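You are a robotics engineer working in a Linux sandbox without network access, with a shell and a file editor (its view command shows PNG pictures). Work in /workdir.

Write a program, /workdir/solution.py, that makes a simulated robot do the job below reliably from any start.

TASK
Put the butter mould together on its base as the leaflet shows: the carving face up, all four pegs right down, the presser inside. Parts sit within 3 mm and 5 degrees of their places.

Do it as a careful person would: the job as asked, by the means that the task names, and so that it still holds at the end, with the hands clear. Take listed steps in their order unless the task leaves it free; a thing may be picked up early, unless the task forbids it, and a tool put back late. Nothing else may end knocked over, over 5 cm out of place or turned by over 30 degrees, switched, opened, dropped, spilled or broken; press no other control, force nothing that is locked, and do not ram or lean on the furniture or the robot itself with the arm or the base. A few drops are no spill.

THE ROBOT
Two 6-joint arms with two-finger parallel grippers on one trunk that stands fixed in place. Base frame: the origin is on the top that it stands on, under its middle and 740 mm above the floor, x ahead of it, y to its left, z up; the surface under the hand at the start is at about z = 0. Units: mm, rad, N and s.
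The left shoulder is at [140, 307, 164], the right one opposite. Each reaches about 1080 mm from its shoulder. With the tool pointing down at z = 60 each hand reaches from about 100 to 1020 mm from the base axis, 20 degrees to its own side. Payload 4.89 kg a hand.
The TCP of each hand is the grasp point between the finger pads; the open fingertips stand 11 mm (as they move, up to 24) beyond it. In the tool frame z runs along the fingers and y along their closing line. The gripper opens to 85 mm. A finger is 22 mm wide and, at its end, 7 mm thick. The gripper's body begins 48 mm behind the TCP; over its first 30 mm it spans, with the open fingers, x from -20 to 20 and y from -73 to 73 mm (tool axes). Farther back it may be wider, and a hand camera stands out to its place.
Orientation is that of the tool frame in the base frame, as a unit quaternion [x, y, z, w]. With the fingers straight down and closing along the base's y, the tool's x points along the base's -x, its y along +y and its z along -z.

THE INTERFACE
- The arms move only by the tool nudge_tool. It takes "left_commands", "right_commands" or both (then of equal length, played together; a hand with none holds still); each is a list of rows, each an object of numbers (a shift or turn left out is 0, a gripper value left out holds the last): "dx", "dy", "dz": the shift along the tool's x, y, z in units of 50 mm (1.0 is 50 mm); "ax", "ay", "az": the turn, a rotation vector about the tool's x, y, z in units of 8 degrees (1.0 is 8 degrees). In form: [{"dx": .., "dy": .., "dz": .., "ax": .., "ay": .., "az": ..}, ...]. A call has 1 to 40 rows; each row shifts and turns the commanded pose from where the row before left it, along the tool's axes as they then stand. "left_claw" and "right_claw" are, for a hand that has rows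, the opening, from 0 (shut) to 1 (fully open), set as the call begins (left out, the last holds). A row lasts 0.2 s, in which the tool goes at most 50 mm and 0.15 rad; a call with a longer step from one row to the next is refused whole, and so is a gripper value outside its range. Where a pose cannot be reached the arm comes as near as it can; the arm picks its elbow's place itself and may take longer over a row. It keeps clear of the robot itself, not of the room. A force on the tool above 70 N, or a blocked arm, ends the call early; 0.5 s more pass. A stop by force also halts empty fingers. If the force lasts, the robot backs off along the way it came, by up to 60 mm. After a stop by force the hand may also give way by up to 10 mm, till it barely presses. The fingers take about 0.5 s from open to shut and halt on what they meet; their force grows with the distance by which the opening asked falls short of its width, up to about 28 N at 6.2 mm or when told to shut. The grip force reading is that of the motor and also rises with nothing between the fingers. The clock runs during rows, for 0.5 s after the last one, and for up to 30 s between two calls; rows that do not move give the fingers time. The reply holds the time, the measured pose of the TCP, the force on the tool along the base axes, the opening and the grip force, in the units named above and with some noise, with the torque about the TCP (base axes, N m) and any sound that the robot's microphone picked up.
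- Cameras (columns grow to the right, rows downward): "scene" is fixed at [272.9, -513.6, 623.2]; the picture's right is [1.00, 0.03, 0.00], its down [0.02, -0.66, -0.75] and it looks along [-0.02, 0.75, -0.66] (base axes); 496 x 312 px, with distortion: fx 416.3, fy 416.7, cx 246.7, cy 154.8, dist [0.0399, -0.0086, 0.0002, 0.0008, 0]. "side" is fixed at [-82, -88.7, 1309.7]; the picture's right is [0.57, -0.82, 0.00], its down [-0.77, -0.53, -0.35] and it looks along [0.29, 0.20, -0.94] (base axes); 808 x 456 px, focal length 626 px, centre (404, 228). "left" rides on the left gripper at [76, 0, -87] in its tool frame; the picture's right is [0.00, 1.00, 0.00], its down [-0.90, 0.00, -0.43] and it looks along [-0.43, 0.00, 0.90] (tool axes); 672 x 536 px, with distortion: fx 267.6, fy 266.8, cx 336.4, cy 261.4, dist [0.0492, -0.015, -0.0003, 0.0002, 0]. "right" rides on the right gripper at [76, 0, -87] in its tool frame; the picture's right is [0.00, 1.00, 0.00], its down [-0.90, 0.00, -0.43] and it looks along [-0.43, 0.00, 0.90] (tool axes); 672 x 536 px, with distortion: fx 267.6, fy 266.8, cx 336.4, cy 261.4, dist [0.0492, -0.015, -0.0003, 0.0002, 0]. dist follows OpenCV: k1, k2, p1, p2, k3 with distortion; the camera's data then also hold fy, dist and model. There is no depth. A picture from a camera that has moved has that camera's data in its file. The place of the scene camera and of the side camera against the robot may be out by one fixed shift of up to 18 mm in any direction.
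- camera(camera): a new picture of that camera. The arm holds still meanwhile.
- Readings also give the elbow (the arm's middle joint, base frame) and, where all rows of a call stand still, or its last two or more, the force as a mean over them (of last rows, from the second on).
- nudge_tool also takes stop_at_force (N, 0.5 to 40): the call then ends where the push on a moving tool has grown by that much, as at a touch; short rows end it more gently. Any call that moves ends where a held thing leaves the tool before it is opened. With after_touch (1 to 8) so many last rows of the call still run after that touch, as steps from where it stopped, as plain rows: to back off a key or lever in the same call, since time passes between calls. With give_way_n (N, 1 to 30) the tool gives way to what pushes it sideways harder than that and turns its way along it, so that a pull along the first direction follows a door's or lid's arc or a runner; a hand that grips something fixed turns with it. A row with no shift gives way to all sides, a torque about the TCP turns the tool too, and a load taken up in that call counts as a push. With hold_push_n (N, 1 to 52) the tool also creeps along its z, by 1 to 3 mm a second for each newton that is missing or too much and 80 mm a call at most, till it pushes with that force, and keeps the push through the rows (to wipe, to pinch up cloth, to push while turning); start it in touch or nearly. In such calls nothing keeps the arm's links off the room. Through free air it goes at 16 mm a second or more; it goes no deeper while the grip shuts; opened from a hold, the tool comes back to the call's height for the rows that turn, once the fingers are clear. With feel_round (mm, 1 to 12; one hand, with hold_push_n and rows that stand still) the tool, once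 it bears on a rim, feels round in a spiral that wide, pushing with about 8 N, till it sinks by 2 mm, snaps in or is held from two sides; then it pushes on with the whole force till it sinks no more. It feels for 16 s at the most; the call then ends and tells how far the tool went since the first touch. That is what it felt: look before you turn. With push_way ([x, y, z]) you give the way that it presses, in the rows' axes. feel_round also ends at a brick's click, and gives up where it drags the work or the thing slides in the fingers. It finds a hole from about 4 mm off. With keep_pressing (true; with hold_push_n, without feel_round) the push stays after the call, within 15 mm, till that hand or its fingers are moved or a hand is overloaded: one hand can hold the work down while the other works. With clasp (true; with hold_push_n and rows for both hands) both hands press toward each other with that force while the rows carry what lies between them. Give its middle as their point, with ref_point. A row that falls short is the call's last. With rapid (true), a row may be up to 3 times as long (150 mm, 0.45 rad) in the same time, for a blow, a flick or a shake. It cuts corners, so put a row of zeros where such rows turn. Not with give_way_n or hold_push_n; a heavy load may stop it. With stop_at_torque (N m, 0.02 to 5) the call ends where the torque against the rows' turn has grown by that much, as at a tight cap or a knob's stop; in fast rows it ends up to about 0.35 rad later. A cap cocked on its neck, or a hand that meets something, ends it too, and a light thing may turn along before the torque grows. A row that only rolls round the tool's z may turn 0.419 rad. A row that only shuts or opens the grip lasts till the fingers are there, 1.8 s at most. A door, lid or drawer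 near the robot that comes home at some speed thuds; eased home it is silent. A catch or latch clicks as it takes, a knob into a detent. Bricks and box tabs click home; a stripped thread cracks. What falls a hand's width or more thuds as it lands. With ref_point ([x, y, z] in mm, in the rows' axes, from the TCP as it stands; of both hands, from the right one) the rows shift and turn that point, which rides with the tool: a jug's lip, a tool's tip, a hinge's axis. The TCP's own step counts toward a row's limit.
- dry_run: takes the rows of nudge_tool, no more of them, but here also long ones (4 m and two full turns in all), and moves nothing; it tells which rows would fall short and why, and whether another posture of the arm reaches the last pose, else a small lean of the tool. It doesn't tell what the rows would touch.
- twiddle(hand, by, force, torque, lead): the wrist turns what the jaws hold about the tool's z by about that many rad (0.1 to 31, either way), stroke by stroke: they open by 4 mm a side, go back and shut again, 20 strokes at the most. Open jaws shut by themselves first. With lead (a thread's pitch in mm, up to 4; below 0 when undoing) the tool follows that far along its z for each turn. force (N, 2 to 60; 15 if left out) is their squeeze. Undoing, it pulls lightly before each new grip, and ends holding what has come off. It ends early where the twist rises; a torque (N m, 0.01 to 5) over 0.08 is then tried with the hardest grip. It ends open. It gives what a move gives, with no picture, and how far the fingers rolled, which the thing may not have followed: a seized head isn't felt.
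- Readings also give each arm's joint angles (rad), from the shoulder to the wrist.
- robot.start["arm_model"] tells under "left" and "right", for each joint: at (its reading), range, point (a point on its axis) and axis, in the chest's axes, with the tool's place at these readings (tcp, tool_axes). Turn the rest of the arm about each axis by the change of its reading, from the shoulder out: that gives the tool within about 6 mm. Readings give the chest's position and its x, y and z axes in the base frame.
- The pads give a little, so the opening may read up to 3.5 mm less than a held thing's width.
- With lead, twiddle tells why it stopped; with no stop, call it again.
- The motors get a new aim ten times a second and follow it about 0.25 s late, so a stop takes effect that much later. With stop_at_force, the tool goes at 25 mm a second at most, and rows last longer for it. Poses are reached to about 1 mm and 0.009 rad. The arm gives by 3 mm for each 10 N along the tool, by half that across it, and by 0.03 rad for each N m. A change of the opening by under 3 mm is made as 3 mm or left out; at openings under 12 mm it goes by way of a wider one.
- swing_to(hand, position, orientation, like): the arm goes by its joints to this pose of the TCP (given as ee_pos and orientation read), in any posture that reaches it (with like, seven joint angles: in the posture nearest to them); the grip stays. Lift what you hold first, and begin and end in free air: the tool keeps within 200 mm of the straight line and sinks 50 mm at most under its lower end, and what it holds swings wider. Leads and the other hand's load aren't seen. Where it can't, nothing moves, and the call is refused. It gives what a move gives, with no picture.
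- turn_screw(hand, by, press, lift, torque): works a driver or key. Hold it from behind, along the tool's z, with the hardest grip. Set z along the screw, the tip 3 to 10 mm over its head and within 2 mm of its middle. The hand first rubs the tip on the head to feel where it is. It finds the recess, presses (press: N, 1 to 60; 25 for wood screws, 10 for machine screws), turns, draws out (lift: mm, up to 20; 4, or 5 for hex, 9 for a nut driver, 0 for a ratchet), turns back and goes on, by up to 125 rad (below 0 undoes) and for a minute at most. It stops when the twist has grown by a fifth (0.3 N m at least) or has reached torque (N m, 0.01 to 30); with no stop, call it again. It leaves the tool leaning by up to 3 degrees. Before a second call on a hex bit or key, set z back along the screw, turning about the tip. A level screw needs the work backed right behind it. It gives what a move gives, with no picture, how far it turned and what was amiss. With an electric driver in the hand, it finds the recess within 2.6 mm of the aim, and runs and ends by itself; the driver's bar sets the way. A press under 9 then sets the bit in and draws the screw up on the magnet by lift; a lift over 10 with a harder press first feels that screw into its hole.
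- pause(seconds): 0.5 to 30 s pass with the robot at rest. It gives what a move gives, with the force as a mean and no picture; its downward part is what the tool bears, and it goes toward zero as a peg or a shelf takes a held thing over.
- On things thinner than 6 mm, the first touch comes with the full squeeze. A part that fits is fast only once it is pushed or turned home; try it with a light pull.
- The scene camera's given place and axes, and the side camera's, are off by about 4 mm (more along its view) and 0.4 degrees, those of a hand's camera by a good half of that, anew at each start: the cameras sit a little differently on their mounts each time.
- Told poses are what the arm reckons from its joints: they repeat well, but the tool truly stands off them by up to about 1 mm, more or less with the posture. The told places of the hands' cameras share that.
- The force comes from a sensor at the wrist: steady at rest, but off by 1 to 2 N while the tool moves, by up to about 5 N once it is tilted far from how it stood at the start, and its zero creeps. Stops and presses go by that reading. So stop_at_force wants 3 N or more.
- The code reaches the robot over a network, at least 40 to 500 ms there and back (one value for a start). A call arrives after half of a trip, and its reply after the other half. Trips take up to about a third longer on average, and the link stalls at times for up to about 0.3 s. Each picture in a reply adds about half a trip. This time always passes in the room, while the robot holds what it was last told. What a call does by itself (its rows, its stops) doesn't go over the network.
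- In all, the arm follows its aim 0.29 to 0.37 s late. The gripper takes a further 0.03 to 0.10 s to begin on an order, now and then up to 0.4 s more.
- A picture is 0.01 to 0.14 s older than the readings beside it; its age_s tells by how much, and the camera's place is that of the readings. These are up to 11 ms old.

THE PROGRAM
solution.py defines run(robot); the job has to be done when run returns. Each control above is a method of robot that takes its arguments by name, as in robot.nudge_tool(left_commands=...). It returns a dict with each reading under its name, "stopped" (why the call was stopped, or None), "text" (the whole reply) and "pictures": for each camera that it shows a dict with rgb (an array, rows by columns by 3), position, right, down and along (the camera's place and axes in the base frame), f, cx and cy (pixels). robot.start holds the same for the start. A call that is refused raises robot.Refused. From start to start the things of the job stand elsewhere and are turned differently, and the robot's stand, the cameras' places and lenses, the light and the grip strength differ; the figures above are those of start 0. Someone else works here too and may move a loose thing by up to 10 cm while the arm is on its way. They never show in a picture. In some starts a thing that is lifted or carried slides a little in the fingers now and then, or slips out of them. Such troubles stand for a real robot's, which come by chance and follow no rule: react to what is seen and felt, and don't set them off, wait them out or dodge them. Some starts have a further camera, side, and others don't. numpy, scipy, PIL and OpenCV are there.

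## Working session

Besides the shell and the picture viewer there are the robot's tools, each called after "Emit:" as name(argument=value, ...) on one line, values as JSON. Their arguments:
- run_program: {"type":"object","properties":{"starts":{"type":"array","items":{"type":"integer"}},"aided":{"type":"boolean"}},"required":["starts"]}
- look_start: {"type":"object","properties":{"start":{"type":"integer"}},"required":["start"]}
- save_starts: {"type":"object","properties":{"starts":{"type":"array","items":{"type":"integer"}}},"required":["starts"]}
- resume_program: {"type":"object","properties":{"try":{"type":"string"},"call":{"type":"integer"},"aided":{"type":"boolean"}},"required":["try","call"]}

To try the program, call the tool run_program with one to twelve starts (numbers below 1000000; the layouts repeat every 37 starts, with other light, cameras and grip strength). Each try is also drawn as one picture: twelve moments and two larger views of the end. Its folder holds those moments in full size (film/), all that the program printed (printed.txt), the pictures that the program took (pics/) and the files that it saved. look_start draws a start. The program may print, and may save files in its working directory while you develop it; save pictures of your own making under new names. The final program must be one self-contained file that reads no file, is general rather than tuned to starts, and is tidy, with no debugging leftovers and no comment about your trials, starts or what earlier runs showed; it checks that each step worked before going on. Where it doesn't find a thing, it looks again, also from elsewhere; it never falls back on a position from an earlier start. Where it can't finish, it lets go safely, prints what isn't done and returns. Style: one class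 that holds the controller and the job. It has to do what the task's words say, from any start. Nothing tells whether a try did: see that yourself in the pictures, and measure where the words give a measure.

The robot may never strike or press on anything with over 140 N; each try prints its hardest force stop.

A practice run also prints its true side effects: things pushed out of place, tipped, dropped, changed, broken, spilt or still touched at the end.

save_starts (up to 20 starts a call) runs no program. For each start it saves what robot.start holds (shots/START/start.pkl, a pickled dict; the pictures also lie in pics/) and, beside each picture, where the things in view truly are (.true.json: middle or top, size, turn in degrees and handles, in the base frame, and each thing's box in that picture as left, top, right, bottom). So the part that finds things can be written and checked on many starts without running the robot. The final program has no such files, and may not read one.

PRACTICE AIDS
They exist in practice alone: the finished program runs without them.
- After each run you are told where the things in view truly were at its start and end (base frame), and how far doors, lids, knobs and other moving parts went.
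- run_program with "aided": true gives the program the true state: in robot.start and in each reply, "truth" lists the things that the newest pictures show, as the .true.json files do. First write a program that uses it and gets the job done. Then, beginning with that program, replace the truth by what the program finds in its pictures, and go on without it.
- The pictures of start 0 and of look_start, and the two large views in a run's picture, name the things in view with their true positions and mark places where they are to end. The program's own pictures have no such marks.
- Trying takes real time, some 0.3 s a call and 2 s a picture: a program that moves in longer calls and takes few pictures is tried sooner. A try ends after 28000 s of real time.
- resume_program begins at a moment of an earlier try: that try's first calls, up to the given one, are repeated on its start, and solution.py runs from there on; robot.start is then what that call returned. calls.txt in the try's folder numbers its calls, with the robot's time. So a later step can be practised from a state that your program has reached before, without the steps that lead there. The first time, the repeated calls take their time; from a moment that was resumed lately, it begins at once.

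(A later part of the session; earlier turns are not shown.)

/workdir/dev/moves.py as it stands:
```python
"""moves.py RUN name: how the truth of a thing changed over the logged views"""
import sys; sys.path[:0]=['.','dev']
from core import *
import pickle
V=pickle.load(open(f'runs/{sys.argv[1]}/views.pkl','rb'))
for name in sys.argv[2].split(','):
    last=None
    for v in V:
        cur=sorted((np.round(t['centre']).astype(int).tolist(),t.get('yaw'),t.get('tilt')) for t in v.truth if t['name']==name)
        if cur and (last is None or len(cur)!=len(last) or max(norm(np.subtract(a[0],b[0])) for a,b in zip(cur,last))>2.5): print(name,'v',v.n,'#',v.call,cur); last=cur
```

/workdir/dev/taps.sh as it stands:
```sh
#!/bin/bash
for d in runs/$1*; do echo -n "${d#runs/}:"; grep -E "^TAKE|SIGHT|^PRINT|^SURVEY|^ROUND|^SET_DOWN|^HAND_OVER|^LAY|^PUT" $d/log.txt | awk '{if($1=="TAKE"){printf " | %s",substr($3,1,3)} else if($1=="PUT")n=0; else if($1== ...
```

Emit:
run_program(starts=[112,113,116,117,118,119,120,121,122,123,124,125], aided=true)

```text
start 112: the program ran to its end; ended at 981 s after 418 calls; force stops 0; side effects: none; picture: runs/040_start112/film.png
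truly, at the start (base frame, mm): mould base middle [348.0, 104.0, 13.0], turned 87.0 degrees; carved plate middle [115.0, 219.0, 7.0], turned -165.0 degrees; end board middle [120.0, 28.0, 28.0], turned 129.0 degrees; side board middle [251.0, 386.0, 28.0], turned -149.0 degrees; end board middle [13.0, -127.0, 28.0], turned 176.0 degrees; side board middle [409.0, 311.0, 28.0], turned 6.0 degrees; corner peg middle [343.0, -76.0, 49.0], turned -77.0 degrees; corner peg middle [355.0, -125.0, 49.0], turned -77.0 degrees; corner peg middle [367.0, -173.0, 49.0], turned -77.0 degrees; corner peg middle [378.0, -222.0, 49.0], turned -77.0 degrees; butter presser middle [324.0, -356.0, 42.0], turned 79.0 degrees; leaflet middle [611.0, 50.0, 133.0], turned -90.0 degrees; buttermilk basin middle [600.0, -410.0, 43.0], turned -90.0 degrees; peg block middle [361.0, -149.0, 18.0], turned -77.0 degrees; chicory canister middle [640.0, -730.0, 67.0], turned -82.0 degrees
truly, at the end (base frame, mm): mould base middle [349.0, 104.0, 13.0], turned 87.0 degrees; carved plate middle [349.0, 104.0, 25.0], turned 87.0 degrees; end board middle [346.0, 40.0, 50.0], turned -3.0 degrees; side board middle [387.0, 101.0, 50.0], turned -93.0 degrees; end board middle [352.0, 167.0, 50.0], turned 178.0 degrees; side board middle [311.0, 105.0, 50.0], turned -93.0 degrees; corner peg middle [308.0, 42.0, 53.0], turned -91.0 degrees; corner peg middle [390.0, 165.0, 53.0], turned -63.0 degrees; corner peg middle [384.0, 38.0, 53.0], turned 29.0 degrees; corner peg middle [314.0, 168.0, 53.0], turned 87.0 degrees; butter presser middle [350.0, 103.0, 74.0], turned 88.0 degrees
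the end board slipped out of the right hand
the side board slipped out of the right hand
the presser slipped out of the left hand
The mould is put together.

start 113: the program ran to its end; ended at 871 s after 353 calls; force stops 0; side effects: none; picture: runs/040_start113/film.png
truly, at the start (base frame, mm): mould base middle [164.0, 2.0, 13.0], turned -101.0 degrees; carved plate middle [92.0, 287.0, 7.0], turned 170.0 degrees; end board middle [316.0, -2.0, 28.0], turned 147.0 degrees; side board middle [370.0, 94.0, 28.0], turned -170.0 degrees; end board middle [414.0, -166.0, 28.0], turned 96.0 degrees; side board middle [317.0, 238.0, 28.0], turned -115.0 degrees; corner peg middle [358.0, -129.0, 49.0], turned -95.0 degrees; corner peg middle [354.0, -178.0, 49.0], turned -95.0 degrees; corner peg middle [350.0, -228.0, 49.0], turned -95.0 degrees; corner peg middle [346.0, -278.0, 49.0], turned -95.0 degrees; butter presser middle [85.0, -247.0, 42.0], turned 13.0 degrees; leaflet middle [592.0, 44.0, 133.0], turned -92.0 degrees; peg block middle [352.0, -203.0, 18.0], turned -95.0 degrees; buttermilk basin middle [600.0, -460.0, 43.0], turned -90.0 degrees
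truly, at the end (base frame, mm): mould base middle [164.0, 2.0, 13.0], turned -101.0 degrees; carved plate middle [165.0, 2.0, 25.0], turned -101.0 degrees; end board middle [177.0, 63.0, 50.0], turned 169.0 degrees; side board middle [202.0, -6.0, 50.0], turned -101.0 degrees; end board middle [152.0, -61.0, 50.0], turned -11.0 degrees; side board middle [127.0, 9.0, 50.0], turned -101.0 degrees; corner peg middle [115.0, -53.0, 53.0], turned -144.0 degrees; corner peg middle [190.0, -68.0, 53.0], turned -176.0 degrees; corner peg middle [214.0, 56.0, 53.0], turned 78.0 degrees; corner peg middle [140.0, 70.0, 53.0], turned 82.0 degrees; butter presser middle [164.0, 1.0, 74.0], turned 79.0 degrees
the presser has turned in the fingers
the presser has turned in the fingers
the presser slipped out of the left hand
The mould is put together.

start 116: the program ran to its end; ended at 769 s after 346 calls; force stops 0; side effects: none; picture: runs/040_start116/film.png
truly, at the start (base frame, mm): mould base middle [413.0, 155.0, 13.0], turned -1.0 degrees; carved plate middle [217.0, 333.0, 7.0], turned 2.0 degrees; end board middle [257.0, 84.0, 28.0], turned 118.0 degrees; side board middle [264.0, 437.0, 28.0], turned 143.0 degrees; end board middle [229.0, 233.0, 28.0], turned -141.0 degrees; side board middle [516.0, 433.0, 28.0], turned 99.0 degrees; corner peg middle [446.0, 28.0, 49.0], turned -86.0 degrees; corner peg middle [449.0, -22.0, 49.0], turned -86.0 degrees; corner peg middle [453.0, -72.0, 49.0], turned -86.0 degrees; corner peg middle [456.0, -121.0, 49.0], turned -86.0 degrees; butter presser middle [304.0, -101.0, 42.0], turned 55.0 degrees; buttermilk basin middle [650.0, -310.0, 43.0], turned -90.0 degrees; peg block middle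 [451.0, -47.0, 18.0], turned -86.0 degrees; leaflet middle [660.0, 150.0, 133.0], turned -92.0 degrees; butter paddle middle [530.0, 624.0, 7.0], turned 93.0 degrees
truly, at the end (base frame, mm): mould base middle [414.0, 156.0, 13.0], turned -1.0 degrees; carved plate middle [413.0, 156.0, 25.0], turned -2.0 degrees; end board middle [351.0, 157.0, 50.0], turned 89.0 degrees; side board middle [413.0, 118.0, 50.0], turned 179.0 degrees; end board middle [477.0, 155.0, 50.0], turned -91.0 degrees; side board middle [414.0, 194.0, 50.0], turned -1.0 degrees; corner peg middle [351.0, 195.0, 53.0], turned -112.0 degrees; corner peg middle [476.0, 117.0, 53.0], turned -2.0 degrees; corner peg middle [350.0, 118.0, 53.0], turned -61.0 degrees; corner peg middle [477.0, 193.0, 53.0], turned 119.0 degrees; butter presser middle [414.0, 156.0, 74.0], turned -2.0 degrees
the end board slipped out of the left hand
the peg isn't where it was
The mould is put together.

start 117: the program ran to its end; ended at 707 s after 314 calls; force stops 0; side effects: none; picture: runs/040_start117/film.png
truly, at the start (base frame, mm): mould base middle [203.0, 138.0, 13.0], turned -171.0 degrees; carved plate middle [221.0, 344.0, 7.0], turned 116.0 degrees; end board middle [387.0, 157.0, 28.0], turned 29.0 degrees; side board middle [486.0, 226.0, 28.0], turned 95.0 degrees; end board middle [497.0, -111.0, 28.0], turned 66.0 degrees; side board middle [412.0, 474.0, 28.0], turned 3.0 degrees; corner peg middle [410.0, 25.0, 49.0], turned -90.0 degrees; corner peg middle [410.0, -25.0, 49.0], turned -90.0 degrees; corner peg middle [410.0, -75.0, 49.0], turned -90.0 degrees; corner peg middle [410.0, -125.0, 49.0], turned -90.0 degrees; butter presser middle [252.0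, -50.0, 42.0], turned 150.0 degrees; peg block middle [410.0, -50.0, 18.0], turned -90.0 degrees; leaflet middle [656.0, 100.0, 133.0], turned -92.0 degrees; buttermilk basin middle [650.0, -310.0, 43.0], turned -90.0 degrees
truly, at the end (base frame, mm): mould base middle [202.0, 138.0, 13.0], turned -171.0 degrees; carved plate middle [203.0, 138.0, 25.0], turned -171.0 degrees; end board middle [265.0, 147.0, 50.0], turned 98.0 degrees; side board middle [207.0, 100.0, 50.0], turned 9.0 degrees; end board middle [139.0, 128.0, 50.0], turned 99.0 degrees; side board middle [196.0, 175.0, 50.0], turned 8.0 degrees; corner peg middle [145.0, 91.0, 53.0], turned -82.0 degrees; corner peg middle [270.0, 110.0, 53.0], turned -81.0 degrees; corner peg middle [259.0, 184.0, 53.0], turned -172.0 degrees; corner peg middle [134.0, 166.0, 53.0], turned -59.0 degrees; butter presser middle [203.0, 138.0, 74.0], turned -172.0 degrees
the peg isn't seen to sit right
The mould is put together.

start 118: the program ran to its end; ended at 638 s after 312 calls; force stops 0; side effects: none; picture: runs/040_start118/film.png
truly, at the start (base frame, mm): mould base middle [298.0, 0.0, 13.0], turned -91.0 degrees; carved plate middle [89.0, 217.0, 7.0], turned 111.0 degrees; end board middle [84.0, -125.0, 28.0], turned 2.0 degrees; side board middle [327.0, 225.0, 28.0], turned -94.0 degrees; end board middle [139.0, 28.0, 28.0], turned -107.0 degrees; side board middle [480.0, 148.0, 28.0], turned 104.0 degrees; corner peg middle [360.0, -167.0, 49.0], turned -78.0 degrees; corner peg middle [371.0, -216.0, 49.0], turned -78.0 degrees; corner peg middle [381.0, -265.0, 49.0], turned -78.0 degrees; corner peg middle [392.0, -314.0, 49.0], turned -78.0 degrees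; butter presser middle [200.0, -404.0, 42.0], turned -106.0 degrees; buttermilk basin middle [650.0, -510.0, 43.0], turned -90.0 degrees; leaflet middle [660.0, 89.0, 133.0], turned -89.0 degrees; peg block middle [376.0, -240.0, 18.0], turned -78.0 degrees; chicory canister middle [690.0, -830.0, 67.0], turned -82.0 degrees
truly, at the end (base frame, mm): mould base middle [299.0, 0.0, 13.0], turned -91.0 degrees; carved plate middle [299.0, 1.0, 25.0], turned 89.0 degrees; end board middle [298.0, -63.0, 50.0], turned -1.0 degrees; side board middle [260.0, 0.0, 50.0], turned -91.0 degrees; end board middle [299.0, 63.0, 50.0], turned 179.0 degrees; side board middle [336.0, -1.0, 50.0], turned 89.0 degrees; corner peg middle [260.0, -63.0, 53.0], turned -152.0 degrees; corner peg middle [336.0, -64.0, 53.0], turned 149.0 degrees; corner peg middle [261.0, 63.0, 53.0], turned -91.0 degrees; corner peg middle [337.0, 62.0, 53.0], turned -151.0 degrees; butter presser middle [299.0, 0.0, 74.0], turned -91.0 degrees
the end board isn't seen to sit right
The mould is put together.

start 119: the program ran to its end; ended at 724 s after 301 calls; force stops 0; side effects: none; picture: runs/040_start119/film.png
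truly, at the start (base frame, mm): mould base middle [203.0, 134.0, 13.0], turned -17.0 degrees; carved plate middle [455.0, 164.0, 7.0], turned 93.0 degrees; end board middle [550.0, -205.0, 28.0], turned 21.0 degrees; side board middle [210.0, 332.0, 28.0], turned 69.0 degrees; end board middle [285.0, -32.0, 28.0], turned -107.0 degrees; side board middle [406.0, 435.0, 28.0], turned -134.0 degrees; corner peg middle [400.0, -8.0, 49.0], turned -91.0 degrees; corner peg middle [398.0, -58.0, 49.0], turned -91.0 degrees; corner peg middle [397.0, -108.0, 49.0], turned -91.0 degrees; corner peg middle [396.0, -158.0, 49.0], turned -91.0 degrees; butter presser middle [320.0, -251.0, 42.0], turned 174.0 degrees; leaflet middle [624.0, 85.0, 133.0], turned -88.0 degrees; buttermilk basin middle [650.0, -360.0, 43.0], turned -90.0 degrees; peg block middle [398.0, -83.0, 18.0], turned -91.0 degrees; chicory canister middle [690.0, -680.0, 67.0], turned -82.0 degrees
truly, at the end (base frame, mm): mould base middle [203.0, 135.0, 13.0], turned -18.0 degrees; carved plate middle [203.0, 135.0, 25.0], turned 162.0 degrees; end board middle [143.0, 154.0, 50.0], turned 72.0 degrees; side board middle [215.0, 171.0, 50.0], turned -18.0 degrees; end board middle [263.0, 115.0, 50.0], turned -108.0 degrees; side board middle [191.0, 99.0, 50.0], turned 162.0 degrees; corner peg middle [131.0, 118.0, 53.0], turned -108.0 degrees; corner peg middle [252.0, 79.0, 53.0], turned 73.0 degrees; corner peg middle [275.0, 152.0, 53.0], turned 162.0 degrees; corner peg middle [155.0, 190.0, 53.0], turned -78.0 degrees; butter presser middle [203.0, 135.0, 74.0], turned 163.0 degrees
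The mould is put together.

start 120: the program ran to its end; ended at 774 s after 337 calls; force stops 0; side effects: none; picture: runs/040_start120/film.png
truly, at the start (base frame, mm): mould base middle [393.0, 211.0, 13.0], turned -170.0 degrees; carved plate middle [446.0, 382.0, 7.0], turned 0.0 degrees; end board middle [480.0, -124.0, 28.0], turned 91.0 degrees; side board middle [67.0, 201.0, 28.0], turned 105.0 degrees; end board middle [253.0, -60.0, 28.0], turned -123.0 degrees; side board middle [187.0, 216.0, 28.0], turned 69.0 degrees; corner peg middle [424.0, -5.0, 49.0], turned -91.0 degrees; corner peg middle [423.0, -55.0, 49.0], turned -91.0 degrees; corner peg middle [421.0, -105.0, 49.0], turned -91.0 degrees; corner peg middle [420.0, -155.0, 49.0], turned -91.0 degrees; butter presser middle [209.0, -204.0, 42.0], turned 64.0 degrees; leaflet middle [638.0, 162.0, 133.0], turned -93.0 degrees; buttermilk basin middle [650.0, -310.0, 43.0], turned -90.0 degrees; peg block middle [422.0, -80.0, 18.0], turned -91.0 degrees
truly, at the end (base frame, mm): mould base middle [393.0, 211.0, 13.0], turned -170.0 degrees; carved plate middle [393.0, 211.0, 25.0], turned 10.0 degrees; end board middle [330.0, 199.0, 50.0], turned 100.0 degrees; side board middle [385.0, 249.0, 50.0], turned 11.0 degrees; end board middle [455.0, 223.0, 50.0], turned -79.0 degrees; side board middle [399.0, 173.0, 50.0], turned 10.0 degrees; corner peg middle [337.0, 162.0, 53.0], turned -81.0 degrees; corner peg middle [324.0, 237.0, 53.0], turned -80.0 degrees; corner peg middle [461.0, 185.0, 53.0], turned 10.0 degrees; corner peg middle [447.0, 260.0, 53.0], turned -79.0 degrees; butter presser middle [393.0, 212.0, 74.0], turned 10.0 degrees
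the end board slipped out of the left hand
the presser isn't where it was
The mould is put together.

start 121: the program ran to its end; ended at 615 s after 298 calls; force stops 0; side effects: none; picture: runs/040_start121/film.png
truly, at the start (base frame, mm): mould base middle [273.0, 165.0, 13.0], turned 13.0 degrees; carved plate middle [348.0, 398.0, 7.0], turned -64.0 degrees; end board middle [170.0, -109.0, 28.0], turned -142.0 degrees; side board middle [399.0, 295.0, 28.0], turned -174.0 degrees; end board middle [459.0, 111.0, 28.0], turned -41.0 degrees; side board middle [478.0, 480.0, 28.0], turned 123.0 degrees; corner peg middle [421.0, -3.0, 49.0], turned -85.0 degrees; corner peg middle [425.0, -52.0, 49.0], turned -85.0 degrees; corner peg middle [429.0, -102.0, 49.0], turned -85.0 degrees; corner peg middle [433.0, -152.0, 49.0], turned -85.0 degrees; butter presser middle [299.0, -194.0, 42.0], turned -6.0 degrees; leaflet middle [654.0, 177.0, 133.0], turned -89.0 degrees; buttermilk basin middle [650.0, -310.0, 43.0], turned -90.0 degrees; peg block middle [427.0, -77.0, 18.0], turned -85.0 degrees
truly, at the end (base frame, mm): mould base middle [274.0, 167.0, 13.0], turned 13.0 degrees; carved plate middle [274.0, 167.0, 25.0], turned -167.0 degrees; end board middle [212.0, 153.0, 50.0], turned -78.0 degrees; side board middle [265.0, 204.0, 50.0], turned -167.0 degrees; end board middle [335.0, 181.0, 50.0], turned -77.0 degrees; side board middle [282.0, 130.0, 50.0], turned 12.0 degrees; corner peg middle [220.0, 116.0, 53.0], turned -77.0 degrees; corner peg middle [204.0, 190.0, 53.0], turned -77.0 degrees; corner peg middle [327.0, 218.0, 53.0], turned -77.0 degrees; corner peg middle [343.0, 143.0, 53.0], turned -48.0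 degrees; butter presser middle [274.0, 167.0, 74.0], turned 12.0 degrees
The mould is put together.

start 122: the program ran to its end; ended at 834 s after 383 calls; force stops 0; side effects: none; picture: runs/040_start122/film.png
truly, at the start (base frame, mm): mould base middle [166.0, -199.0, 13.0], turned -161.0 degrees; carved plate middle [232.0, 47.0, 7.0], turned 171.0 degrees; end board middle [418.0, -6.0, 28.0], turned -78.0 degrees; side board middle [346.0, -75.0, 28.0], turned -67.0 degrees; end board middle [580.0, -422.0, 28.0], turned -74.0 degrees; side board middle [379.0, 106.0, 28.0], turned 5.0 degrees; corner peg middle [436.0, -200.0, 49.0], turned -80.0 degrees; corner peg middle [444.0, -250.0, 49.0], turned -80.0 degrees; corner peg middle [452.0, -299.0, 49.0], turned -80.0 degrees; corner peg middle [461.0, -348.0, 49.0], turned -80.0 degrees; butter presser middle [221.0, -441.0, 42.0], turned 118.0 degrees; leaflet middle [628.0, -123.0, 133.0], turned -89.0 degrees; peg block middle [448.0, -274.0, 18.0], turned -80.0 degrees; buttermilk basin middle [650.0, -610.0, 43.0], turned -90.0 degrees
truly, at the end (base frame, mm): mould base middle [165.0, -199.0, 13.0], turned -162.0 degrees; carved plate middle [165.0, -199.0, 25.0], turned -161.0 degrees; end board middle [225.0, -179.0, 50.0], turned -72.0 degrees; side board middle [153.0, -163.0, 50.0], turned -162.0 degrees; end board middle [105.0, -219.0, 50.0], turned -72.0 degrees; side board middle [176.0, -235.0, 50.0], turned 18.0 degrees; corner peg middle [92.0, -183.0, 53.0], turned -102.0 degrees; corner peg middle [117.0, -255.0, 53.0], turned 122.0 degrees; corner peg middle [213.0, -143.0, 53.0], turned -161.0 degrees; corner peg middle [237.0, -216.0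, 53.0], turned 140.0 degrees; butter presser middle [165.0, -199.0, 74.0], turned -162.0 degrees
the plate slipped out of the left hand
the end board slipped out of the left hand
the end board slipped out of the left hand
The mould is put together.

start 123: the program ran to its end; ended at 674 s after 314 calls; force stops 0; side effects: none; picture: runs/040_start123/film.png
truly, at the start (base frame, mm): mould base middle [223.0, 104.0, 13.0], turned 165.0 degrees; carved plate middle [433.0, 260.0, 7.0], turned 83.0 degrees; end board middle [478.0, 167.0, 28.0], turned 8.0 degrees; side board middle [395.0, 428.0, 28.0], turned -79.0 degrees; end board middle [307.0, -348.0, 28.0], turned 139.0 degrees; side board middle [204.0, 398.0, 28.0], turned 102.0 degrees; corner peg middle [458.0, -1.0, 49.0], turned -78.0 degrees; corner peg middle [469.0, -50.0, 49.0], turned -78.0 degrees; corner peg middle [479.0, -99.0, 49.0], turned -78.0 degrees; corner peg middle [489.0, -148.0, 49.0], turned -78.0 degrees; butter presser middle [248.0, -110.0, 42.0], turned -21.0 degrees; leaflet middle [662.0, 43.0, 133.0], turned -89.0 degrees; buttermilk basin middle [650.0, -360.0, 43.0], turned -90.0 degrees; peg block middle [474.0, -74.0, 18.0], turned -78.0 degrees
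truly, at the end (base frame, mm): mould base middle [223.0, 104.0, 13.0], turned 166.0 degrees; carved plate middle [223.0, 104.0, 25.0], turned 166.0 degrees; end board middle [284.0, 88.0, 50.0], turned 76.0 degrees; side board middle [213.0, 67.0, 50.0], turned 166.0 degrees; end board middle [161.0, 119.0, 50.0], turned -104.0 degrees; side board middle [232.0, 141.0, 50.0], turned 166.0 degrees; corner peg middle [152.0, 83.0, 53.0], turned -105.0 degrees; corner peg middle [293.0, 125.0, 53.0], turned 165.0 degrees; corner peg middle [274.0, 51.0, 53.0], turned -75.0 degrees; corner peg middle [171.0, 156.0, 53.0], turned 105.0 degrees; butter presser middle [224.0, 103.0, 74.0], turned -14.0 degrees
the peg isn't seen to sit right
The mould is put together.

start 124: the program ran to its end; ended at 590 s after 301 calls; force stops 0; side effects: none; picture: runs/040_start124/film.png
truly, at the start (base frame, mm): mould base middle [232.0, 106.0, 13.0], turned 178.0 degrees; carved plate middle [174.0, 260.0, 7.0], turned -141.0 degrees; end board middle [479.0, -82.0, 28.0], turned 94.0 degrees; side board middle [317.0, 304.0, 28.0], turned -92.0 degrees; end board middle [342.0, -228.0, 28.0], turned 96.0 degrees; side board middle [450.0, 144.0, 28.0], turned 27.0 degrees; corner peg middle [400.0, -40.0, 49.0], turned -91.0 degrees; corner peg middle [399.0, -90.0, 49.0], turned -91.0 degrees; corner peg middle [398.0, -140.0, 49.0], turned -91.0 degrees; corner peg middle [397.0, -190.0, 49.0], turned -91.0 degrees; butter presser middle [236.0, -198.0, 42.0], turned 70.0 degrees; leaflet middle [659.0, 98.0, 133.0], turned -90.0 degrees; buttermilk basin middle [650.0, -410.0, 43.0], turned -90.0 degrees; peg block middle [398.0, -115.0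, 18.0], turned -91.0 degrees
truly, at the end (base frame, mm): mould base middle [233.0, 107.0, 13.0], turned 178.0 degrees; carved plate middle [233.0, 107.0, 25.0], turned 178.0 degrees; end board middle [296.0, 105.0, 50.0], turned 88.0 degrees; side board middle [234.0, 145.0, 50.0], turned 178.0 degrees; end board middle [170.0, 110.0, 50.0], turned 88.0 degrees; side board middle [231.0, 69.0, 50.0], turned -2.0 degrees; corner peg middle [169.0, 71.0, 53.0], turned -92.0 degrees; corner peg middle [171.0, 148.0, 53.0], turned -92.0 degrees; corner peg middle [297.0, 143.0, 53.0], turned 178.0 degrees; corner peg middle [294.0, 67.0, 53.0], turned -92.0 degrees; butter presser middle [233.0, 107.0, 74.0], turned -2.0 degrees
The mould is put together.

start 125: the program ran to its end; ended at 779 s after 340 calls; force stops 0; side effects: none; picture: runs/040_start125/film.png
truly, at the start (base frame, mm): mould base middle [205.0, 170.0, 13.0], turned -90.0 degrees; carved plate middle [168.0, -9.0, 7.0], turned 16.0 degrees; end board middle [383.0, 30.0, 28.0], turned -85.0 degrees; side board middle [305.0, 153.0, 28.0], turned -93.0 degrees; end board middle [339.0, 273.0, 28.0], turned -36.0 degrees; side board middle [250.0, 517.0, 28.0], turned 109.0 degrees; corner peg middle [278.0, 23.0, 49.0], turned -91.0 degrees; corner peg middle [276.0, -27.0, 49.0], turned -91.0 degrees; corner peg middle [275.0, -77.0, 49.0], turned -91.0 degrees; corner peg middle [274.0, -127.0, 49.0], turned -91.0 degrees; butter presser middle [144.0, -245.0, 42.0], turned 20.0 degrees; leaflet middle [544.0, 243.0, 133.0], turned -89.0 degrees; buttermilk basin middle [550.0, -310.0, 43.0], turned -90.0 degrees; butter paddle middle [430.0, 624.0, 7.0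], turned 93.0 degrees; peg block middle [276.0, -52.0, 18.0], turned -91.0 degrees; butter paddle middle [430.0, 738.0, 7.0], turned 86.0 degrees
truly, at the end (base frame, mm): mould base middle [206.0, 169.0, 13.0], turned -89.0 degrees; carved plate middle [206.0, 169.0, 25.0], turned -90.0 degrees; end board middle [205.0, 232.0, 50.0], turned 1.0 degrees; side board middle [244.0, 170.0, 50.0], turned -89.0 degrees; end board middle [206.0, 106.0, 50.0], turned -179.0 degrees; side board middle [168.0, 169.0, 50.0], turned -89.0 degrees; corner peg middle [168.0, 106.0, 53.0], turned -89.0 degrees; corner peg middle [245.0, 107.0, 53.0], turned 92.0 degrees; corner peg middle [167.0, 232.0, 53.0], turned -60.0 degrees; corner peg middle [243.0, 232.0, 53.0], turned -72.0 degrees; butter presser middle [206.0, 169.0, 74.0], turned 91.0 degrees
the side board slipped out of the right hand
The mould is put together.
```

```bash
cd /workdir; bash dev/taps.sh 040; grep -h "TEXT" runs/040*/log.txt | sed 's/[0-9.]\+/N/g' | sort | uniq -c | sort -rn | cut -c1-220 | head -20; grep -B9 "isn't seen to sit" runs/040_start117/log.txt runs/040_start123/log.txt runs/040_start118/log.txt | cut -c14-190
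```

```text
040_start112: SURVEY | pla 0.2 | end 0.7 | end [ the end board slipped out of the right hand] ROUND | end 0.1 | sid 0.2 | sid [ the side board slipped out of the right hand] ROUND | sid HAND_OVER 0.8 | peg -0.9 | peg -0.3 | peg -0.5 | peg -0.6 | pre [ the presser slipped out of the left hand] ROUND SURVEY | pre 39.0 -1.1 ROUND [ The mould is put together.]
040_start113: SURVEY | pla 0.1 | end 0.0 | end 0.9 | sid -0.1 | sid 0.5 | peg -0.4 | peg -0.2 | peg -0.3 | peg -1.0 | pre 37.3 [ the presser has turned in the fingers] ROUND [ the presser has turned in the fingers] SURVEY [ the presser slipped out of the left hand] ROUND | pre 37.3 -0.7 ROUND [ The mould is put together.]
040_start116: SURVEY | pla 0.2 | end [ the end board slipped out of the left hand] ROUND | end 0.5 | end 0.4 | sid 0.0 | sid 0.9 | peg [ the peg isn't where it was] ROUND | peg -0.5 | peg -0.2 | peg -0.0 | peg -0.9 | pre 37.7 1.1 ROUND [ The mould is put together.]
040_start117: SURVEY | pla 0.2 | end 0.1 | end 0.3 | sid -0.0 | sid 0.4 | peg 0.2 [ the peg isn't seen to sit right] ROUND | peg 0.7 | peg 1.1 | peg 0.4 | pre 37.8 -0.8 ROUND [ The mould is put together.]
040_start118: SURVEY | pla 0.5 | end 0.3 [ the end board isn't seen to sit right] ROUND | end 0.3 | sid 0.2 | sid 0.1 | peg -0.0 | peg 0.2 | peg -0.2 | peg 0.2 | pre 37.0 -0.8 ROUND [ The mould is put together.]
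040_start119: SURVEY | pla 0.5 | end -0.3 | end 0.8 | sid 0.2 | sid -0.0 | peg 0.4 | peg 0.3 | peg 0.1 | peg 0.6 | pre 37.8 -0.6 ROUND [ The mould is put together.]
040_start120: SURVEY | pla 0.4 | end -0.2 | end [ the end board slipped out of the left hand] ROUND | end 0.4 | sid 0.1 | sid -0.1 | peg -1.0 | peg -0.5 | peg -0.4 | peg -0.8 | pre [ the presser isn't where it was] ROUND | pre 36.9 -1.2 ROUND [ The mould is put together.]
040_start121: SURVEY | pla 0.0 | end 0.2 | end 0.6 | sid -0.1 | sid 0.3 | peg 0.1 | peg 0.2 | peg 0.1 | peg 0.1 | pre 37.7 -1.0 ROUND [ The mould is put together.]
040_start122: SURVEY | pla [ the plate slipped out of the left hand] ROUND | pla 0.3 | end [ the end board slipped out of the left hand] ROUND | end HAND_OVER [ the end board slipped out of the left hand] ROUND | end HAND_OVER -0.3 | end 0.8 | sid -0.1 | sid 0.5 | peg -0.3 | peg -0.1 | peg -0.2 | peg -1.4 | pre 38.5 -0.5 ROUND [ The mould is put together.]
040_start123: SURVEY | pla 0.3 | end 0.1 | end 0.3 | sid -0.0 | sid 0.1 | peg -0.6 [ the peg isn't seen to sit right] ROUND | peg -0.5 | peg -0.7 | peg -0.4 | pre 36.5 -0.6 ROUND [ The mould is put together.]
040_start124: SURVEY | pla 0.5 | end -0.2 | end 0.5 | sid -0.0 | sid 0.5 | peg -0.3 | peg 0.0 | peg -0.7 | peg -0.1 | pre 37.4 -0.1 ROUND [ The mould is put together.]
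040_start125: SURVEY | pla 0.4 | end 0.8 | end 0.5 | sid 0.1 | sid [ the side board slipped out of the right hand] ROUND | sid HAND_OVER 0.7 | peg 0.7 | peg 1.0 | peg 0.1 | peg 0.2 | pre 37.8 0.4 ROUND [ The mould is put together.]
      5       TEXT heard: thud
t117/log.txt-    fit v52 side board a0.00 n0 at [197.23 175.09  20.67] step [-0.  0.  0.  0. -0.  0.]
t117/log.txt-    fit v52 end board a0.78 n32 at [265.21 147.69  20.8 ] step [-0.58 -0.99  0.13 -0.02  0.   -0.08]
t117/log.txt-    fit v52 end board a0.62 n32 at [139.18 129.39  21.26] step [ 0.76  0.72 -0.05  0.   -0.   -0.06]
t117/log.txt-    SIGHT peg h 0.2 [ 0.84  1.07  0.24  0.22 -0.09 -0.45]
t117/log.txt-  #185 t410.0 l rows4 {'left_cl': 0.26} pos [145.2  91.2 105. ] F [-0.5  0.6  0.2] w 22.4 g 0 
t117/log.txt-  #186 t412.0 l rows6  pos [145.   91.4 140.3] F [-0.3  0.4 -0.9] w 22.4 g 0 
t117/log.txt-  #187 look v53
t117/log.txt-    fit v53 base a0.81 n171 at [202.2  137.71  -0.8 ] step [-0.18  0.01 -0.13 -0.01 -0.01  0.01]
t117/log.txt-    fit v53 peg a0.46 n66 at [145.38  91.52  11.83] step [ 0.9   0.17  0.44 -0.06  0.5  -0.  ]
t117/log.txt:PRINT the peg isn't seen to sit right

t123/log.txt-    fit v52 end board a0.81 n31 at [285.38  88.43  22.14] step [ 0.52 -0.47 -0.1   0.02 -0.    0.89]
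t123/log.txt-    SIGHT peg h -0.6 [ 0.07  0.87 -0.57 -0.03  0.32 -0.04]
t123/log.txt-  #188 t416.3 l rows4 {'left_cl': 0.26} pos [151.8  83.  105.1] F [ 0.8  0.3 -0.5] w 21.6 g 0 
t123/log.txt-  #189 t418.3 l rows6  pos [151.3  83.7 141.5] F [ 0.2  0.1 -0.6] w 21.6 g 0 
t123/log.txt-  #190 look v53
t123/log.txt-    fit v53 base a0.90 n152 at [223.16 103.32   0.37] step [ 0.11 -0.14  0.1   0.06  0.03  0.05]
t123/log.txt-    fit v53 peg a0.69 n63 at [151.55  82.92  12.02] step [ 0.51  1.32 -0.33  0.67 -0.21 -0.  ]
t123/log.txt-    RIVAL peg a0.69->0.79 n61 [-2.4   0.16  8.69 -0.53 -1.17  0.01]
t123/log.txt-    SEAT peg [2.37 8.35 1.39] False
t123/log.txt:PRINT the peg isn't seen to sit right

t118/log.txt-    fit v24 side board a0.00 n0 at [480.81 147.65   0.55] step [ 0. -0. -0.  0. -0.  0.]
t118/log.txt-    SIGHT end board h 0.3 [ 0.29 -0.61 -0.04 -0.17 -0.34  0.33]
t118/log.txt-  #79 t191.7 l rows3  pos [315.5  63.3  78.5] F [-1.3 -0.2  0.3] w 16.0 g 42 
t118/log.txt-  #80 t193.5 l rows4 {'left_cl': 0.27} pos [315.5  63.2  78.4] F [-0.1 -0.5  0. ] w 22.8 g 0 
t118/log.txt-  #81 t195.5 l rows6  pos [315.4  63.1 114.5] F [-0.8  0.  -1.1] w 22.8 g 0 
t118/log.txt-  #82 look v25
t118/log.txt-    fit v25 base a0.96 n298 at [298.46   0.05  -0.06] step [-0.05 -0.3  -0.18 -0.02  0.   -0.01]
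t118/log.txt-    fit v25 end board a0.78 n110 at [300.28  62.79  24.71] step [ 0.72 -0.22  2.72 -0.26 -0.79  0.18]
t118/log.txt-    SEAT end board [0.9  3.39 0.83] False
t118/log.txt:PRINT the end board isn't seen to sit right
```

```bash
cd /workdir && awk '/^TAKE . *.* presser/{f=1} f' runs/040_start113/log.txt | grep -v "refit\|TRAVEL\|fit v.* \(peg\|side\|end\|plate\|base\)" | cut -c1-170 | head -90; python dev/moves.py 040_start113 "butter presser"
```

```text
TAKE left presser w32 c0.0 tilt0
  #258 t591.5 r rows11  pos [ -78.7 -315.3  695.9] F [-0.5  0.7 -0.4] w 22.9 g 0 
  #259 t600.5 l rows40  pos [ 116.6 -184.4  161. ] F [-1.1  0.1 -1.1] w 22.4 g 0 
  #260 t604.3 l rows14  pos [  86.4 -247.1  142.8] F [ 0.2 -0.5 -0.5] w 22.4 g 0 
  #261 t606.2 l rows4 {'left_cl': 0.49} pos [  86.4 -247.1  142.8] F [ 0.4 -0.6 -0.6] w 42.4 g 0 
  #262 look v75
    fit v75 presser a0.81 n183 at [  85.67 -246.59   -0.46] step [ 0.42  0.63 -0.1   0.09  0.01 -0.11]
  #263 t608.9 l rows4  pos [  87.2 -246.5  118.8] F [-0.6 -0.5 -0.2] w 42.4 g 0 
  #264 look v76
    fit v76 presser a0.78 n188 at [  85.78 -246.67   -0.71] step [ 0.09 -0.11 -0.25  0.06  0.01 -0.02]
  #265 t611.1 l rows3  pos [  87.  -246.7  112.3] F [-0.1 -1.   0. ] w 42.4 g 0 
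  #266 t614.5 l rows12 {'stop_at': 5.0} pos [  86.  -247.    82.8] F [ 0.  -0.1 -0.1] w 42.4 g 0 
  #267 t616.4 l rows4 {'left_cl': 0.0} pos [  85.9 -246.8   83. ] F [1.2 0.  0.1] w 31.7 g 27 
  #268 look v77
    fit v77 presser a0.83 n154 at [  85.94 -246.33   -0.51] step [ 0.42  0.34  0.2   0.09 -0.34 -0.02]
  #269 t620.6 l rows13  pos [  85.7 -247.   203.1] F [-0.1 -0.4 -1.5] w 31.7 g 28 
PUT left
  #270 t624.5 l rows14  pos [165.4   0.1 203.2] F [-0.5 -0.8 -0.8] w 31.7 g 28 
  #271 look v78
    fit v78 presser a0.55 n155 at [165.3    1.78 119.78] step [ 0.84  0.19  0.08  0.11 -0.5   0.27]
    RIVAL presser a0.55->0.60 n159 [-0.44  0.56 -3.75  0.32  0.22  0.  ]
    TRACE presser a0.60->0.60 n159 [ 0. -0. -0. -0. -0. -0.]
    SIGHT presser h 84.7 [ 0.3   0.04 83.69  0.53 -0.79  0.16]
  #272 t629.5 l rows4  pos [166.    1.3 185.2] F [-0.3 -0.4 -1.3] w 31.7 g 28 
  #273 look v79
    fit v79 presser a0.57 n159 at [165.33   1.39  98.03] step [-0.15  0.19  0.02  0.14  0.1   0.18]
    RIVAL presser a0.57->0.65 n154 [ 1.19 -0.5   3.11 -0.29 -0.73  0.04]
    SIGHT presser h 69.8 [ 1.38 -1.15 69.16  0.06 -0.68 -0.11]
  #274 t634.2 l rows15 {'stop_at': 5.0} pos [159.1   4.4 169.6] F [ 0.3 -1.5 -1. ] w 31.7 g 28 
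  #275 t636.8 l rows8 {'stop_at': 5.0} pos [159.6   4.9 162.1] F [-0.2 -0.6 -2. ] w 31.7 g 28 
  #276 t638.5 l rows4 {'stop_at': 5.0} pos [157.9   7.2 162.5] F [-0.8 -0.7 -1. ] w 31.7 g 28 
  #277 t646.1 l rows33 {'stop_at': 5.0} pos [163.9   3.  157.7] F [-0.6 -0.7 -1.8] w 31.7 g 27 
  #278 t648.2 l rows6 {'stop_at': 5.0} pos [165.4   0.7 153.3] F [-0.4 -0.8 -0.9] w 31.7 g 27 
  #279 look v80
    fit v80 presser a0.69 n119 at [165.45   0.71  69.2 ] step [ 0.28 -0.14 -0.03 -0.08 -0.22  0.07]
    SIGHT presser h 37.3 [-0.43 -0.92 37.26 -0.04  0.03 -0.18]
  #280 t650.4 l rows2 {'stop_at': 5.0} pos [164.8   1.1 152.8] F [ 0.  -0.5 -1.1] w 31.7 g 28 
  #281 t654.8 l rows17 {'stop_at': 5.0} pos [164.    0.9 117.4] F [ 0.2 -0.3 -0.1] w 31.7 g 28 in row 17 (left hand): the force on the tool changed by as muc
  #282 look v81
    fit v81 presser a0.54 n64 at [164.33   1.33  33.22] step [ 0.35 -0.18 -0.08 -0.1  -0.25  0.03]
    TRACE presser a0.54->0.61 n124 [  7.18 -21.17   3.89 -15.06  -4.65  -1.31]
PRINT the presser has turned in the fingers
REVIEW
  #283 t660.5 l rows9  pos [164.    1.5 210.7] F [ 0.1 -0.4 -1.4] w 31.7 g 28 
ROUND [164.76   1.38  12.98]
  #284 t669.0 l rows37  pos [ 72.2 117.7 209.5] F [-0.8 -0.1 -1.5] w 31.7 g 28 
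  #285 look v82
    fit v82 presser a0.18 n192 at [ 54.94 102.44 129.29] step [ 0.06 -0.03 -0.13 -0.03  0.   -0.02]
    TRACE presser a0.18->0.92 n150 [-7.65 21.63  1.74 17.05  5.03  1.76]
PRINT the presser has turned in the fingers
REVIEW
SURVEY
PARK right
  #286 t678.4 r rows25  pos [ 230.2 -406.3  697.2] F [-0.5  1.  -0.2] w 22.9 g 0 
  #287 t685.8 l rows32  pos [338.5 380.3 349.3] F [-0.6 -0.4 -1.8] w 31.7 g 28 
  #288 look v83
    fit v83 presser a0.81 n149 at [336.32 381.48 264.46] step [ 0.01 -0.11  0.1  -0.03 -0.02 -0.07]
  #289 t690.0 l rows12  pos [328.8 100.2 350. ] F [ 0.2  0.1 -2.1] w 31.7 g 28 
  #290 look v84
    fit v84 presser a0.76 n148 at [325.99 115.7  266.53] step [-0.05  0.03 -0.07  0.06  0.04  0.11]
  #291 t695.3 l rows18  pos [479.4 150.4 350.3] F [-0.3 -1.1 -0.1] w 31.7 g 27 
  #292 look v85
    fit v85 presser a0.80 n149 at [458.61 149.03 268.1 ] step [ 0.02 -0.05  0.15 -0.   -0.06 -0.11]
  #293 t702.6 l rows28  pos [229.4 120.6 349.6] F [ 0.  -0.8 -1.4] w 31.7 g 28 
  #294 look v86
    fit v86 presser a0.76 n149 at [227.45 118.57 264.75] step [-0.01  0.1  -0.1   0.08  0.03  0.04]
  #295 t706.3 l rows10  pos [329.7 330.4 350.1] F [ 0.  -1.7 -1.2] w 31.7 g 27 
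  #296 look v87
    fit v87 presser a0.88 n149 at [314.6  328.06 266.45] step [-0.05  0.08 -0.15  0.06 -0.01  0.09]
  #297 t710.9 l rows26  pos [279.8 148.6 370.7] F [-0.7 -0.5 -0.2] w 0.0 g 21 in row 16 (left hand): the held thing left the tool; the comma
      TEXT heard: thud
PRINT the presser slipped out of the left hand
REVIEW
ROUND [279.8 148.6 370.7]
  #298 t716.9 l rows25  pos [213.2 281.1 210. ] F [-0.6 -1.2 -0.8] w 0.0 g 21 
  #299 look v88
  #300 t722.1 l rows18  pos [131.9 156.9 209.8] F [-0.3 -0.5 -1.5] w 0.0 g 21 
  #301 look v89
  #302 t731.8 l rows40  pos [192.2  40.6 213.5] F [-0.9 -0.4 -0.5] w 0.0 g 20 
  #303 t734.4 l rows8  pos [198.4  23.9 209.6] F [-0.4 -0.4 -0.8] w 0.0 g 20 
  #304 look v90
  #305 t738.5 l rows13  pos [346.5  16.1 209.5] F [-0.7 -1.2 -1.6] w 0.0 g 20 
  #306 look v91
  #307 t742.7 l rows13  pos [428.2 139.8 209.7] F [ 0.  -1.1 -0.8] w 0.0 g 21 
  #308 look v92
  #309 t747.1 l rows14  pos [361.4 272.5 210.3] F [-0.7 -0.9 -1.1] w 0.0 g 21 
  #310 look v93
STOCK views [88, 89, 90, 91, 92, 93]
    SEAT side board [1.04 0.48 0.37] True
    SEAT side board [1.35 0.87 0.6 ] True
butter presser v 0 # 6 [([85, -247, 42], 13.0, 0)]
butter presser v 78 # 271 [([166, 2, 160], 80.0, 2)]
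butter presser v 79 # 273 [([167, 2, 143], 79.0, 2)]
butter presser v 80 # 279 [([166, 1, 111], 79.0, 2)]
butter presser v 81 # 282 [([165, 2, 75], 79.0, 1)]
butter presser v 82 # 285 [([71, 116, 167], -73.0, 2)]
butter presser v 83 # 288 [([338, 382, 307], 152.0, 2)]
butter presser v 84 # 290 [([327, 109, 308], 152.0, 9)]
butter presser v 85 # 292 [([470, 149, 309], 72.0, 16)]
butter presser v 86 # 294 [([227, 120, 307], -139.0, 2)]
butter presser v 87 # 296 [([321, 330, 308], -118.0, 9)]
butter presser v 88 # 299 [([372, 153, 42], 158.0, 0)]
butter presser v 97 # 323 [([164, 1, 163], 79.0, 0)]
butter presser v 98 # 325 [([165, 1, 140], 79.0, 0)]
butter presser v 99 # 331 [([165, 2, 112], 79.0, 1)]
butter presser v 100 # 334 [([164, 2, 74], 79.0, 0)]
```

```bash
cd /workdir && grep -h "TRACE" runs/03[5-9]*/log.txt runs/040*/log.txt | grep -v "\[ *-\?0\. \+-\?0\. \+-\?0\. \+-\?0\. \+-\?0\. \+-\?0\. *\]" | sort | cut -c1-120; grep -B14 "isn't where it was" runs/040_start116/log.txt runs/040_start120/log.txt | cut -c14-170;  python dev/moves.py 040_start120 "butter presser" | head -3;  python dev/moves.py 040_start116 "corner peg" | head -3
```

```text
    TRACE end board a0.21->0.68 n100 [  0.     3.8  -19.27   2.14   0.03   0.13]
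    TRACE end board a0.33->0.81 n108 [-0.93 -0.05 -2.15 -0.06 -0.12 -0.08]
    TRACE end board a0.57->0.71 n133 [ -0.1  -15.68  19.98 -17.5    0.03   0.05]
    TRACE peg a0.14->0.84 n147 [ 51.24  -0.47  -1.02  -0.26 -37.86  -0.02]
    TRACE peg a0.35->0.85 n90 [ 21.64   0.12  22.76   0.06 -13.84  -0.09]
    TRACE peg a0.48->0.78 n100 [ 1.92  0.68 -0.85  0.38 -1.    0.03]
    TRACE plate a0.01->0.70 n86 [ 12.96   0.03   8.62   0.18 -47.75   0.04]
    TRACE plate a0.02->0.74 n95 [ 21.35  -0.06   1.53   0.   -51.7    0.07]
    TRACE plate a0.14->0.87 n158 [ 11.7   -0.88 -11.54  -1.24 -33.39   0.16]
    TRACE plate a0.30->0.86 n163 [  4.83  -0.45  -8.08  -0.66 -15.29   0.45]
    TRACE plate a0.33->0.82 n161 [ 0.75  0.29 -2.53  0.11 -3.63 -0.31]
    TRACE plate a0.34->0.82 n95 [-1.09 -0.06 -5.94 -0.41 -5.89 -0.05]
    TRACE plate a0.36->0.84 n96 [-5.72 -0.18  1.3  -0.51 -1.61 -0.06]
    TRACE plate a0.43->0.85 n146 [-3.12  0.    1.6  -0.   12.31  0.23]
    TRACE plate a0.45->0.84 n162 [-0.06  0.84 -2.59  0.16 -3.45 -0.84]
    TRACE plate a0.46->0.93 n144 [-2.74  0.41  2.55  0.16  2.19 -0.28]
    TRACE plate a0.47->0.89 n145 [ 4.73 -0.01 -0.03  0.11 -1.58 -0.25]
    TRACE presser a0.18->0.92 n150 [-7.65 21.63  1.74 17.05  5.03  1.76]
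    TRACE presser a0.30->0.88 n61 [-0.4   1.37 -3.08  4.64 -1.25 -0.9 ]
    TRACE presser a0.44->0.81 n125 [-0.53 -0.92 -0.69 -0.9   1.31  2.89]
    TRACE presser a0.54->0.61 n124 [  7.18 -21.17   3.89 -15.06  -4.65  -1.31]
    TRACE presser a0.58->0.80 n156 [-2.51 -1.19  5.23 -1.13  2.37  0.15]
    TRACE side board a0.50->0.91 n129 [ 1.34 -0.03 -2.5   0.02 -1.    0.17]
    TRACE side board a0.57->0.95 n130 [ 5.73 -0.45 -7.28 -0.03 -7.42  0.5 ]
    TRACE side board a0.59->0.88 n128 [ 3.64  0.16 -4.8  -0.03 -5.23 -0.17]
    TRACE side board a0.65->0.90 n125 [ 2.21 -0.   -2.95  0.01 -2.74 -0.  ]
    TRACE side board a0.66->0.86 n126 [ 2.9  -0.24 -3.93 -0.03 -3.84  0.2 ]
t116/log.txt-  #193 t454.4 l rows4 {'left_cl': 0.29} pos [446.3  29.4 142.4] F [ 0.3 -0.1  0.4] w 26.0 g 0 
t116/log.txt-  #194 look v56
t116/log.txt-    fit v56 base a0.88 n116 at [413.42 156.37  -1.21] step [ 0.28  0.9  -0.49  0.07 -0.02  0.19]
t116/log.txt-    fit v56 peg block a0.95 n86 at [451.05 -46.94  -0.39] step [ 0.1   0.09 -0.31  0.    0.01 -0.05]
t116/log.txt-    fit v56 presser a0.89 n135 at [ 303.6  -101.26   -0.49] step [ 0.86  0.34 -0.47 -0.05 -0.02  0.02]
t116/log.txt-    fit v56 plate a0.00 n0 at [413.71 155.95  17.5 ] step [ 0. -0.  0. -0.  0. -0.]
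t116/log.txt-    fit v56 side board a0.76 n16 at [413.49 117.17  21.08] step [-0.    0.18 -0.    0.01 -0.   -0.79]
t116/log.txt-    fit v56 side board a0.00 n0 at [413.67 193.1   21.43] step [ 0.  0.  0.  0. -0. -0.]
t116/log.txt-    fit v56 end board a0.00 n0 at [351.38 157.96  21.33] step [ 0.  0.  0.  0.  0. -0.]
t116/log.txt-    fit v56 end board a0.00 n0 at [476.31 154.73  21.04] step [ 0.  0.  0. -0. -0. -0.]
t116/log.txt-    fit v56 peg a0.46 n86 at [446.63  28.3    8.09] step [ 0.49 -0.6   0.01  0.    0.    0.  ]
t116/log.txt-  #195 t456.1 l rows3  pos [446.3  29.4 136.3] F [ 0.1 -0.1  0. ] w 26.0 g 0 
t116/log.txt-  #196 look v57
t116/log.txt-    fit v57 peg a0.41 n89 at [446.5   27.97   8.08] step [-0.32  0.15 -0.01  0.   -0.    0.01]
t116/log.txt:PRINT the peg isn't where it was

t120/log.txt-    SEAT peg [ 0.3  -0.18  0.13] True
t120/log.txt-    fit v82 base a0.93 n64 at [392.38 209.87   1.08] step [ 0.06 -0.    0.   -0.    0.    0.01]
t120/log.txt-  #278 t609.7 r rows3  pos [448.  259.2 144.3] F [ 0.1  0.  -0.7] w 22.3 g 0 
t120/log.txt-FETCH presser
t120/log.txt-TAKE left presser w32 c0.0 tilt0
t120/log.txt-TRAVEL left
t120/log.txt-  #279 t619.3 r rows40  pos [ 108.9 -586.   698.2] F [ 0.7 -0.1 -0.4] w 22.3 g 0 
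t120/log.txt-  #280 t621.0 r rows4  pos [ 102.2 -584.2  699.2] F [ 0.7 -0.1  0.2] w 22.3 g 0 
t120/log.txt-  #281 t629.9 l rows40  pos [ 259.9 -191.   179.7] F [ 0.9  0.  -0.3] w 22.9 g 0 
t120/log.txt-  #282 t631.8 l rows5  pos [ 208.3 -203.7  142.1] F [ 0.6 -0.2  0. ] w 22.9 g 0 
t120/log.txt-  #283 t633.7 l rows4 {'left_cl': 0.49} pos [ 208.3 -203.7  142.1] F [ 0.4 -0.1  0. ] w 41.5 g 0 
t120/log.txt-  #284 look v83
t120/log.txt-    fit v83 presser a0.03 n173 at [ 209.61 -203.51    1.59] step [ 0.81 -0.82  0.   -0.01 -0.02 -3.87]
t120/log.txt-    RIVAL presser a0.03->0.14 n178 [11.03 -5.22  0.02 -0.01 -0.   -0.4 ]
t120/log.txt:PRINT the presser isn't where it was
butter presser v 0 # 6 [([209, -204, 42], 64.0, 0)]
butter presser v 83 # 284 [([286, -201, 42], 60.0, 0)]
butter presser v 92 # 308 [([395, 211, 160], 11.0, 0)]
corner peg v 0 # 6 [([446, 28, 49], -86.0, 0), ([449, -22, 49], -86.0, 0), ([453, -72, 49], -86.0, 0), ([456, -121, 49], -86.0, 0)]
corner peg v 67 # 224 [([352, 196, 163], -112.0, 0), ([449, -22, 49], -86.0, 0), ([453, -72, 49], -86.0, 0), ([456, -121, 49], -86.0, 0)]
corner peg v 68 # 226 [([351, 194, 133], -112.0, 1), ([449, -22, 49], -86.0, 0), ([453, -72, 49], -86.0, 0), ([456, -121, 49], -86.0, 0)]
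```

```bash
cd /workdir && python dev/sv.py 040_start116 56 57 -z 256,200,416,380,4; grep -h -A3 "look v" runs/04*/log.txt runs/039*/log.txt runs/038*/log.txt | grep "fit v.* peg a.* 8\.[0-9]*\] \|fit v.* peg a.* 7\.[0-9]* *\]" | awk '{print $4}' | sort | uniq -c | head -20 | tr '\n' ' '; grep "fit v.* peg a" runs/040_start116/log.txt | head -12 | cut -c1-100
```

```text
      1 a0.35       1 a0.41       1 a0.44       2 a0.45       1 a0.46       1 a0.47       1 a0.49       1 a0.51       3 a0.52       5 a0.53       4 a0.54       6 a0.55       6 a0.56       6 a0.57       8 a0.58       8 a0.59       3 a0.60       3 a0.61       6 a0.62       9 a0.63     fit v56 peg a0.46 n86 at [446.63  28.3    8.09] step [ 0.49 -0.6   0.01  0.    0.    0.  ]
    fit v57 peg a0.41 n89 at [446.5   27.97   8.08] step [-0.32  0.15 -0.01  0.   -0.    0.01]
    fit v64 peg a0.70 n88 at [445.65  28.35   7.76] step [ 0.07  0.23 -0.22 -0.01 -0.01  0.01]
    fit v65 peg a0.74 n91 at [445.8   28.51   7.52] step [ 0.15 -0.15 -0.24 -0.   -0.01  0.06]
    fit v66 peg a0.88 n55 at [445.4   29.15   7.56] step [ 0.49 -0.17  0.04 -0.1  -0.08  0.  ]
    fit v67 peg a0.90 n109 at [351.87 197.24 121.81] step [ 0.48 -0.11  0.03 -0.08 -0.3   0.  ]
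    fit v68 peg a0.91 n109 at [350.84 194.99  91.38] step [-0.08  0.01 -0.   -0.    0.05  0.  ]
    fit v69 peg a0.74 n14 at [350.51 195.63  11.41] step [ 0.02  0.02  0.03  0.   -0.01  0.  ]
    fit v70 peg a0.82 n40 at [350.61 195.38  10.85] step [ 0.18  0.7  -0.89  0.04  0.04 -0.  ]
    fit v71 peg a0.75 n91 at [449.12 -21.66   7.7 ] step [ 0.09  0.03 -0.26  0.01 -0.01  0.1 ]
    fit v72 peg a0.74 n92 at [449.1  -21.51   7.43] step [ 0.15  0.01 -0.27  0.   -0.01  0.09]
    fit v73 peg a0.83 n55 at [448.7  -21.16   7.46] step [ 0.25  0.16  0.02  0.09 -0.04 -0.  ]
```

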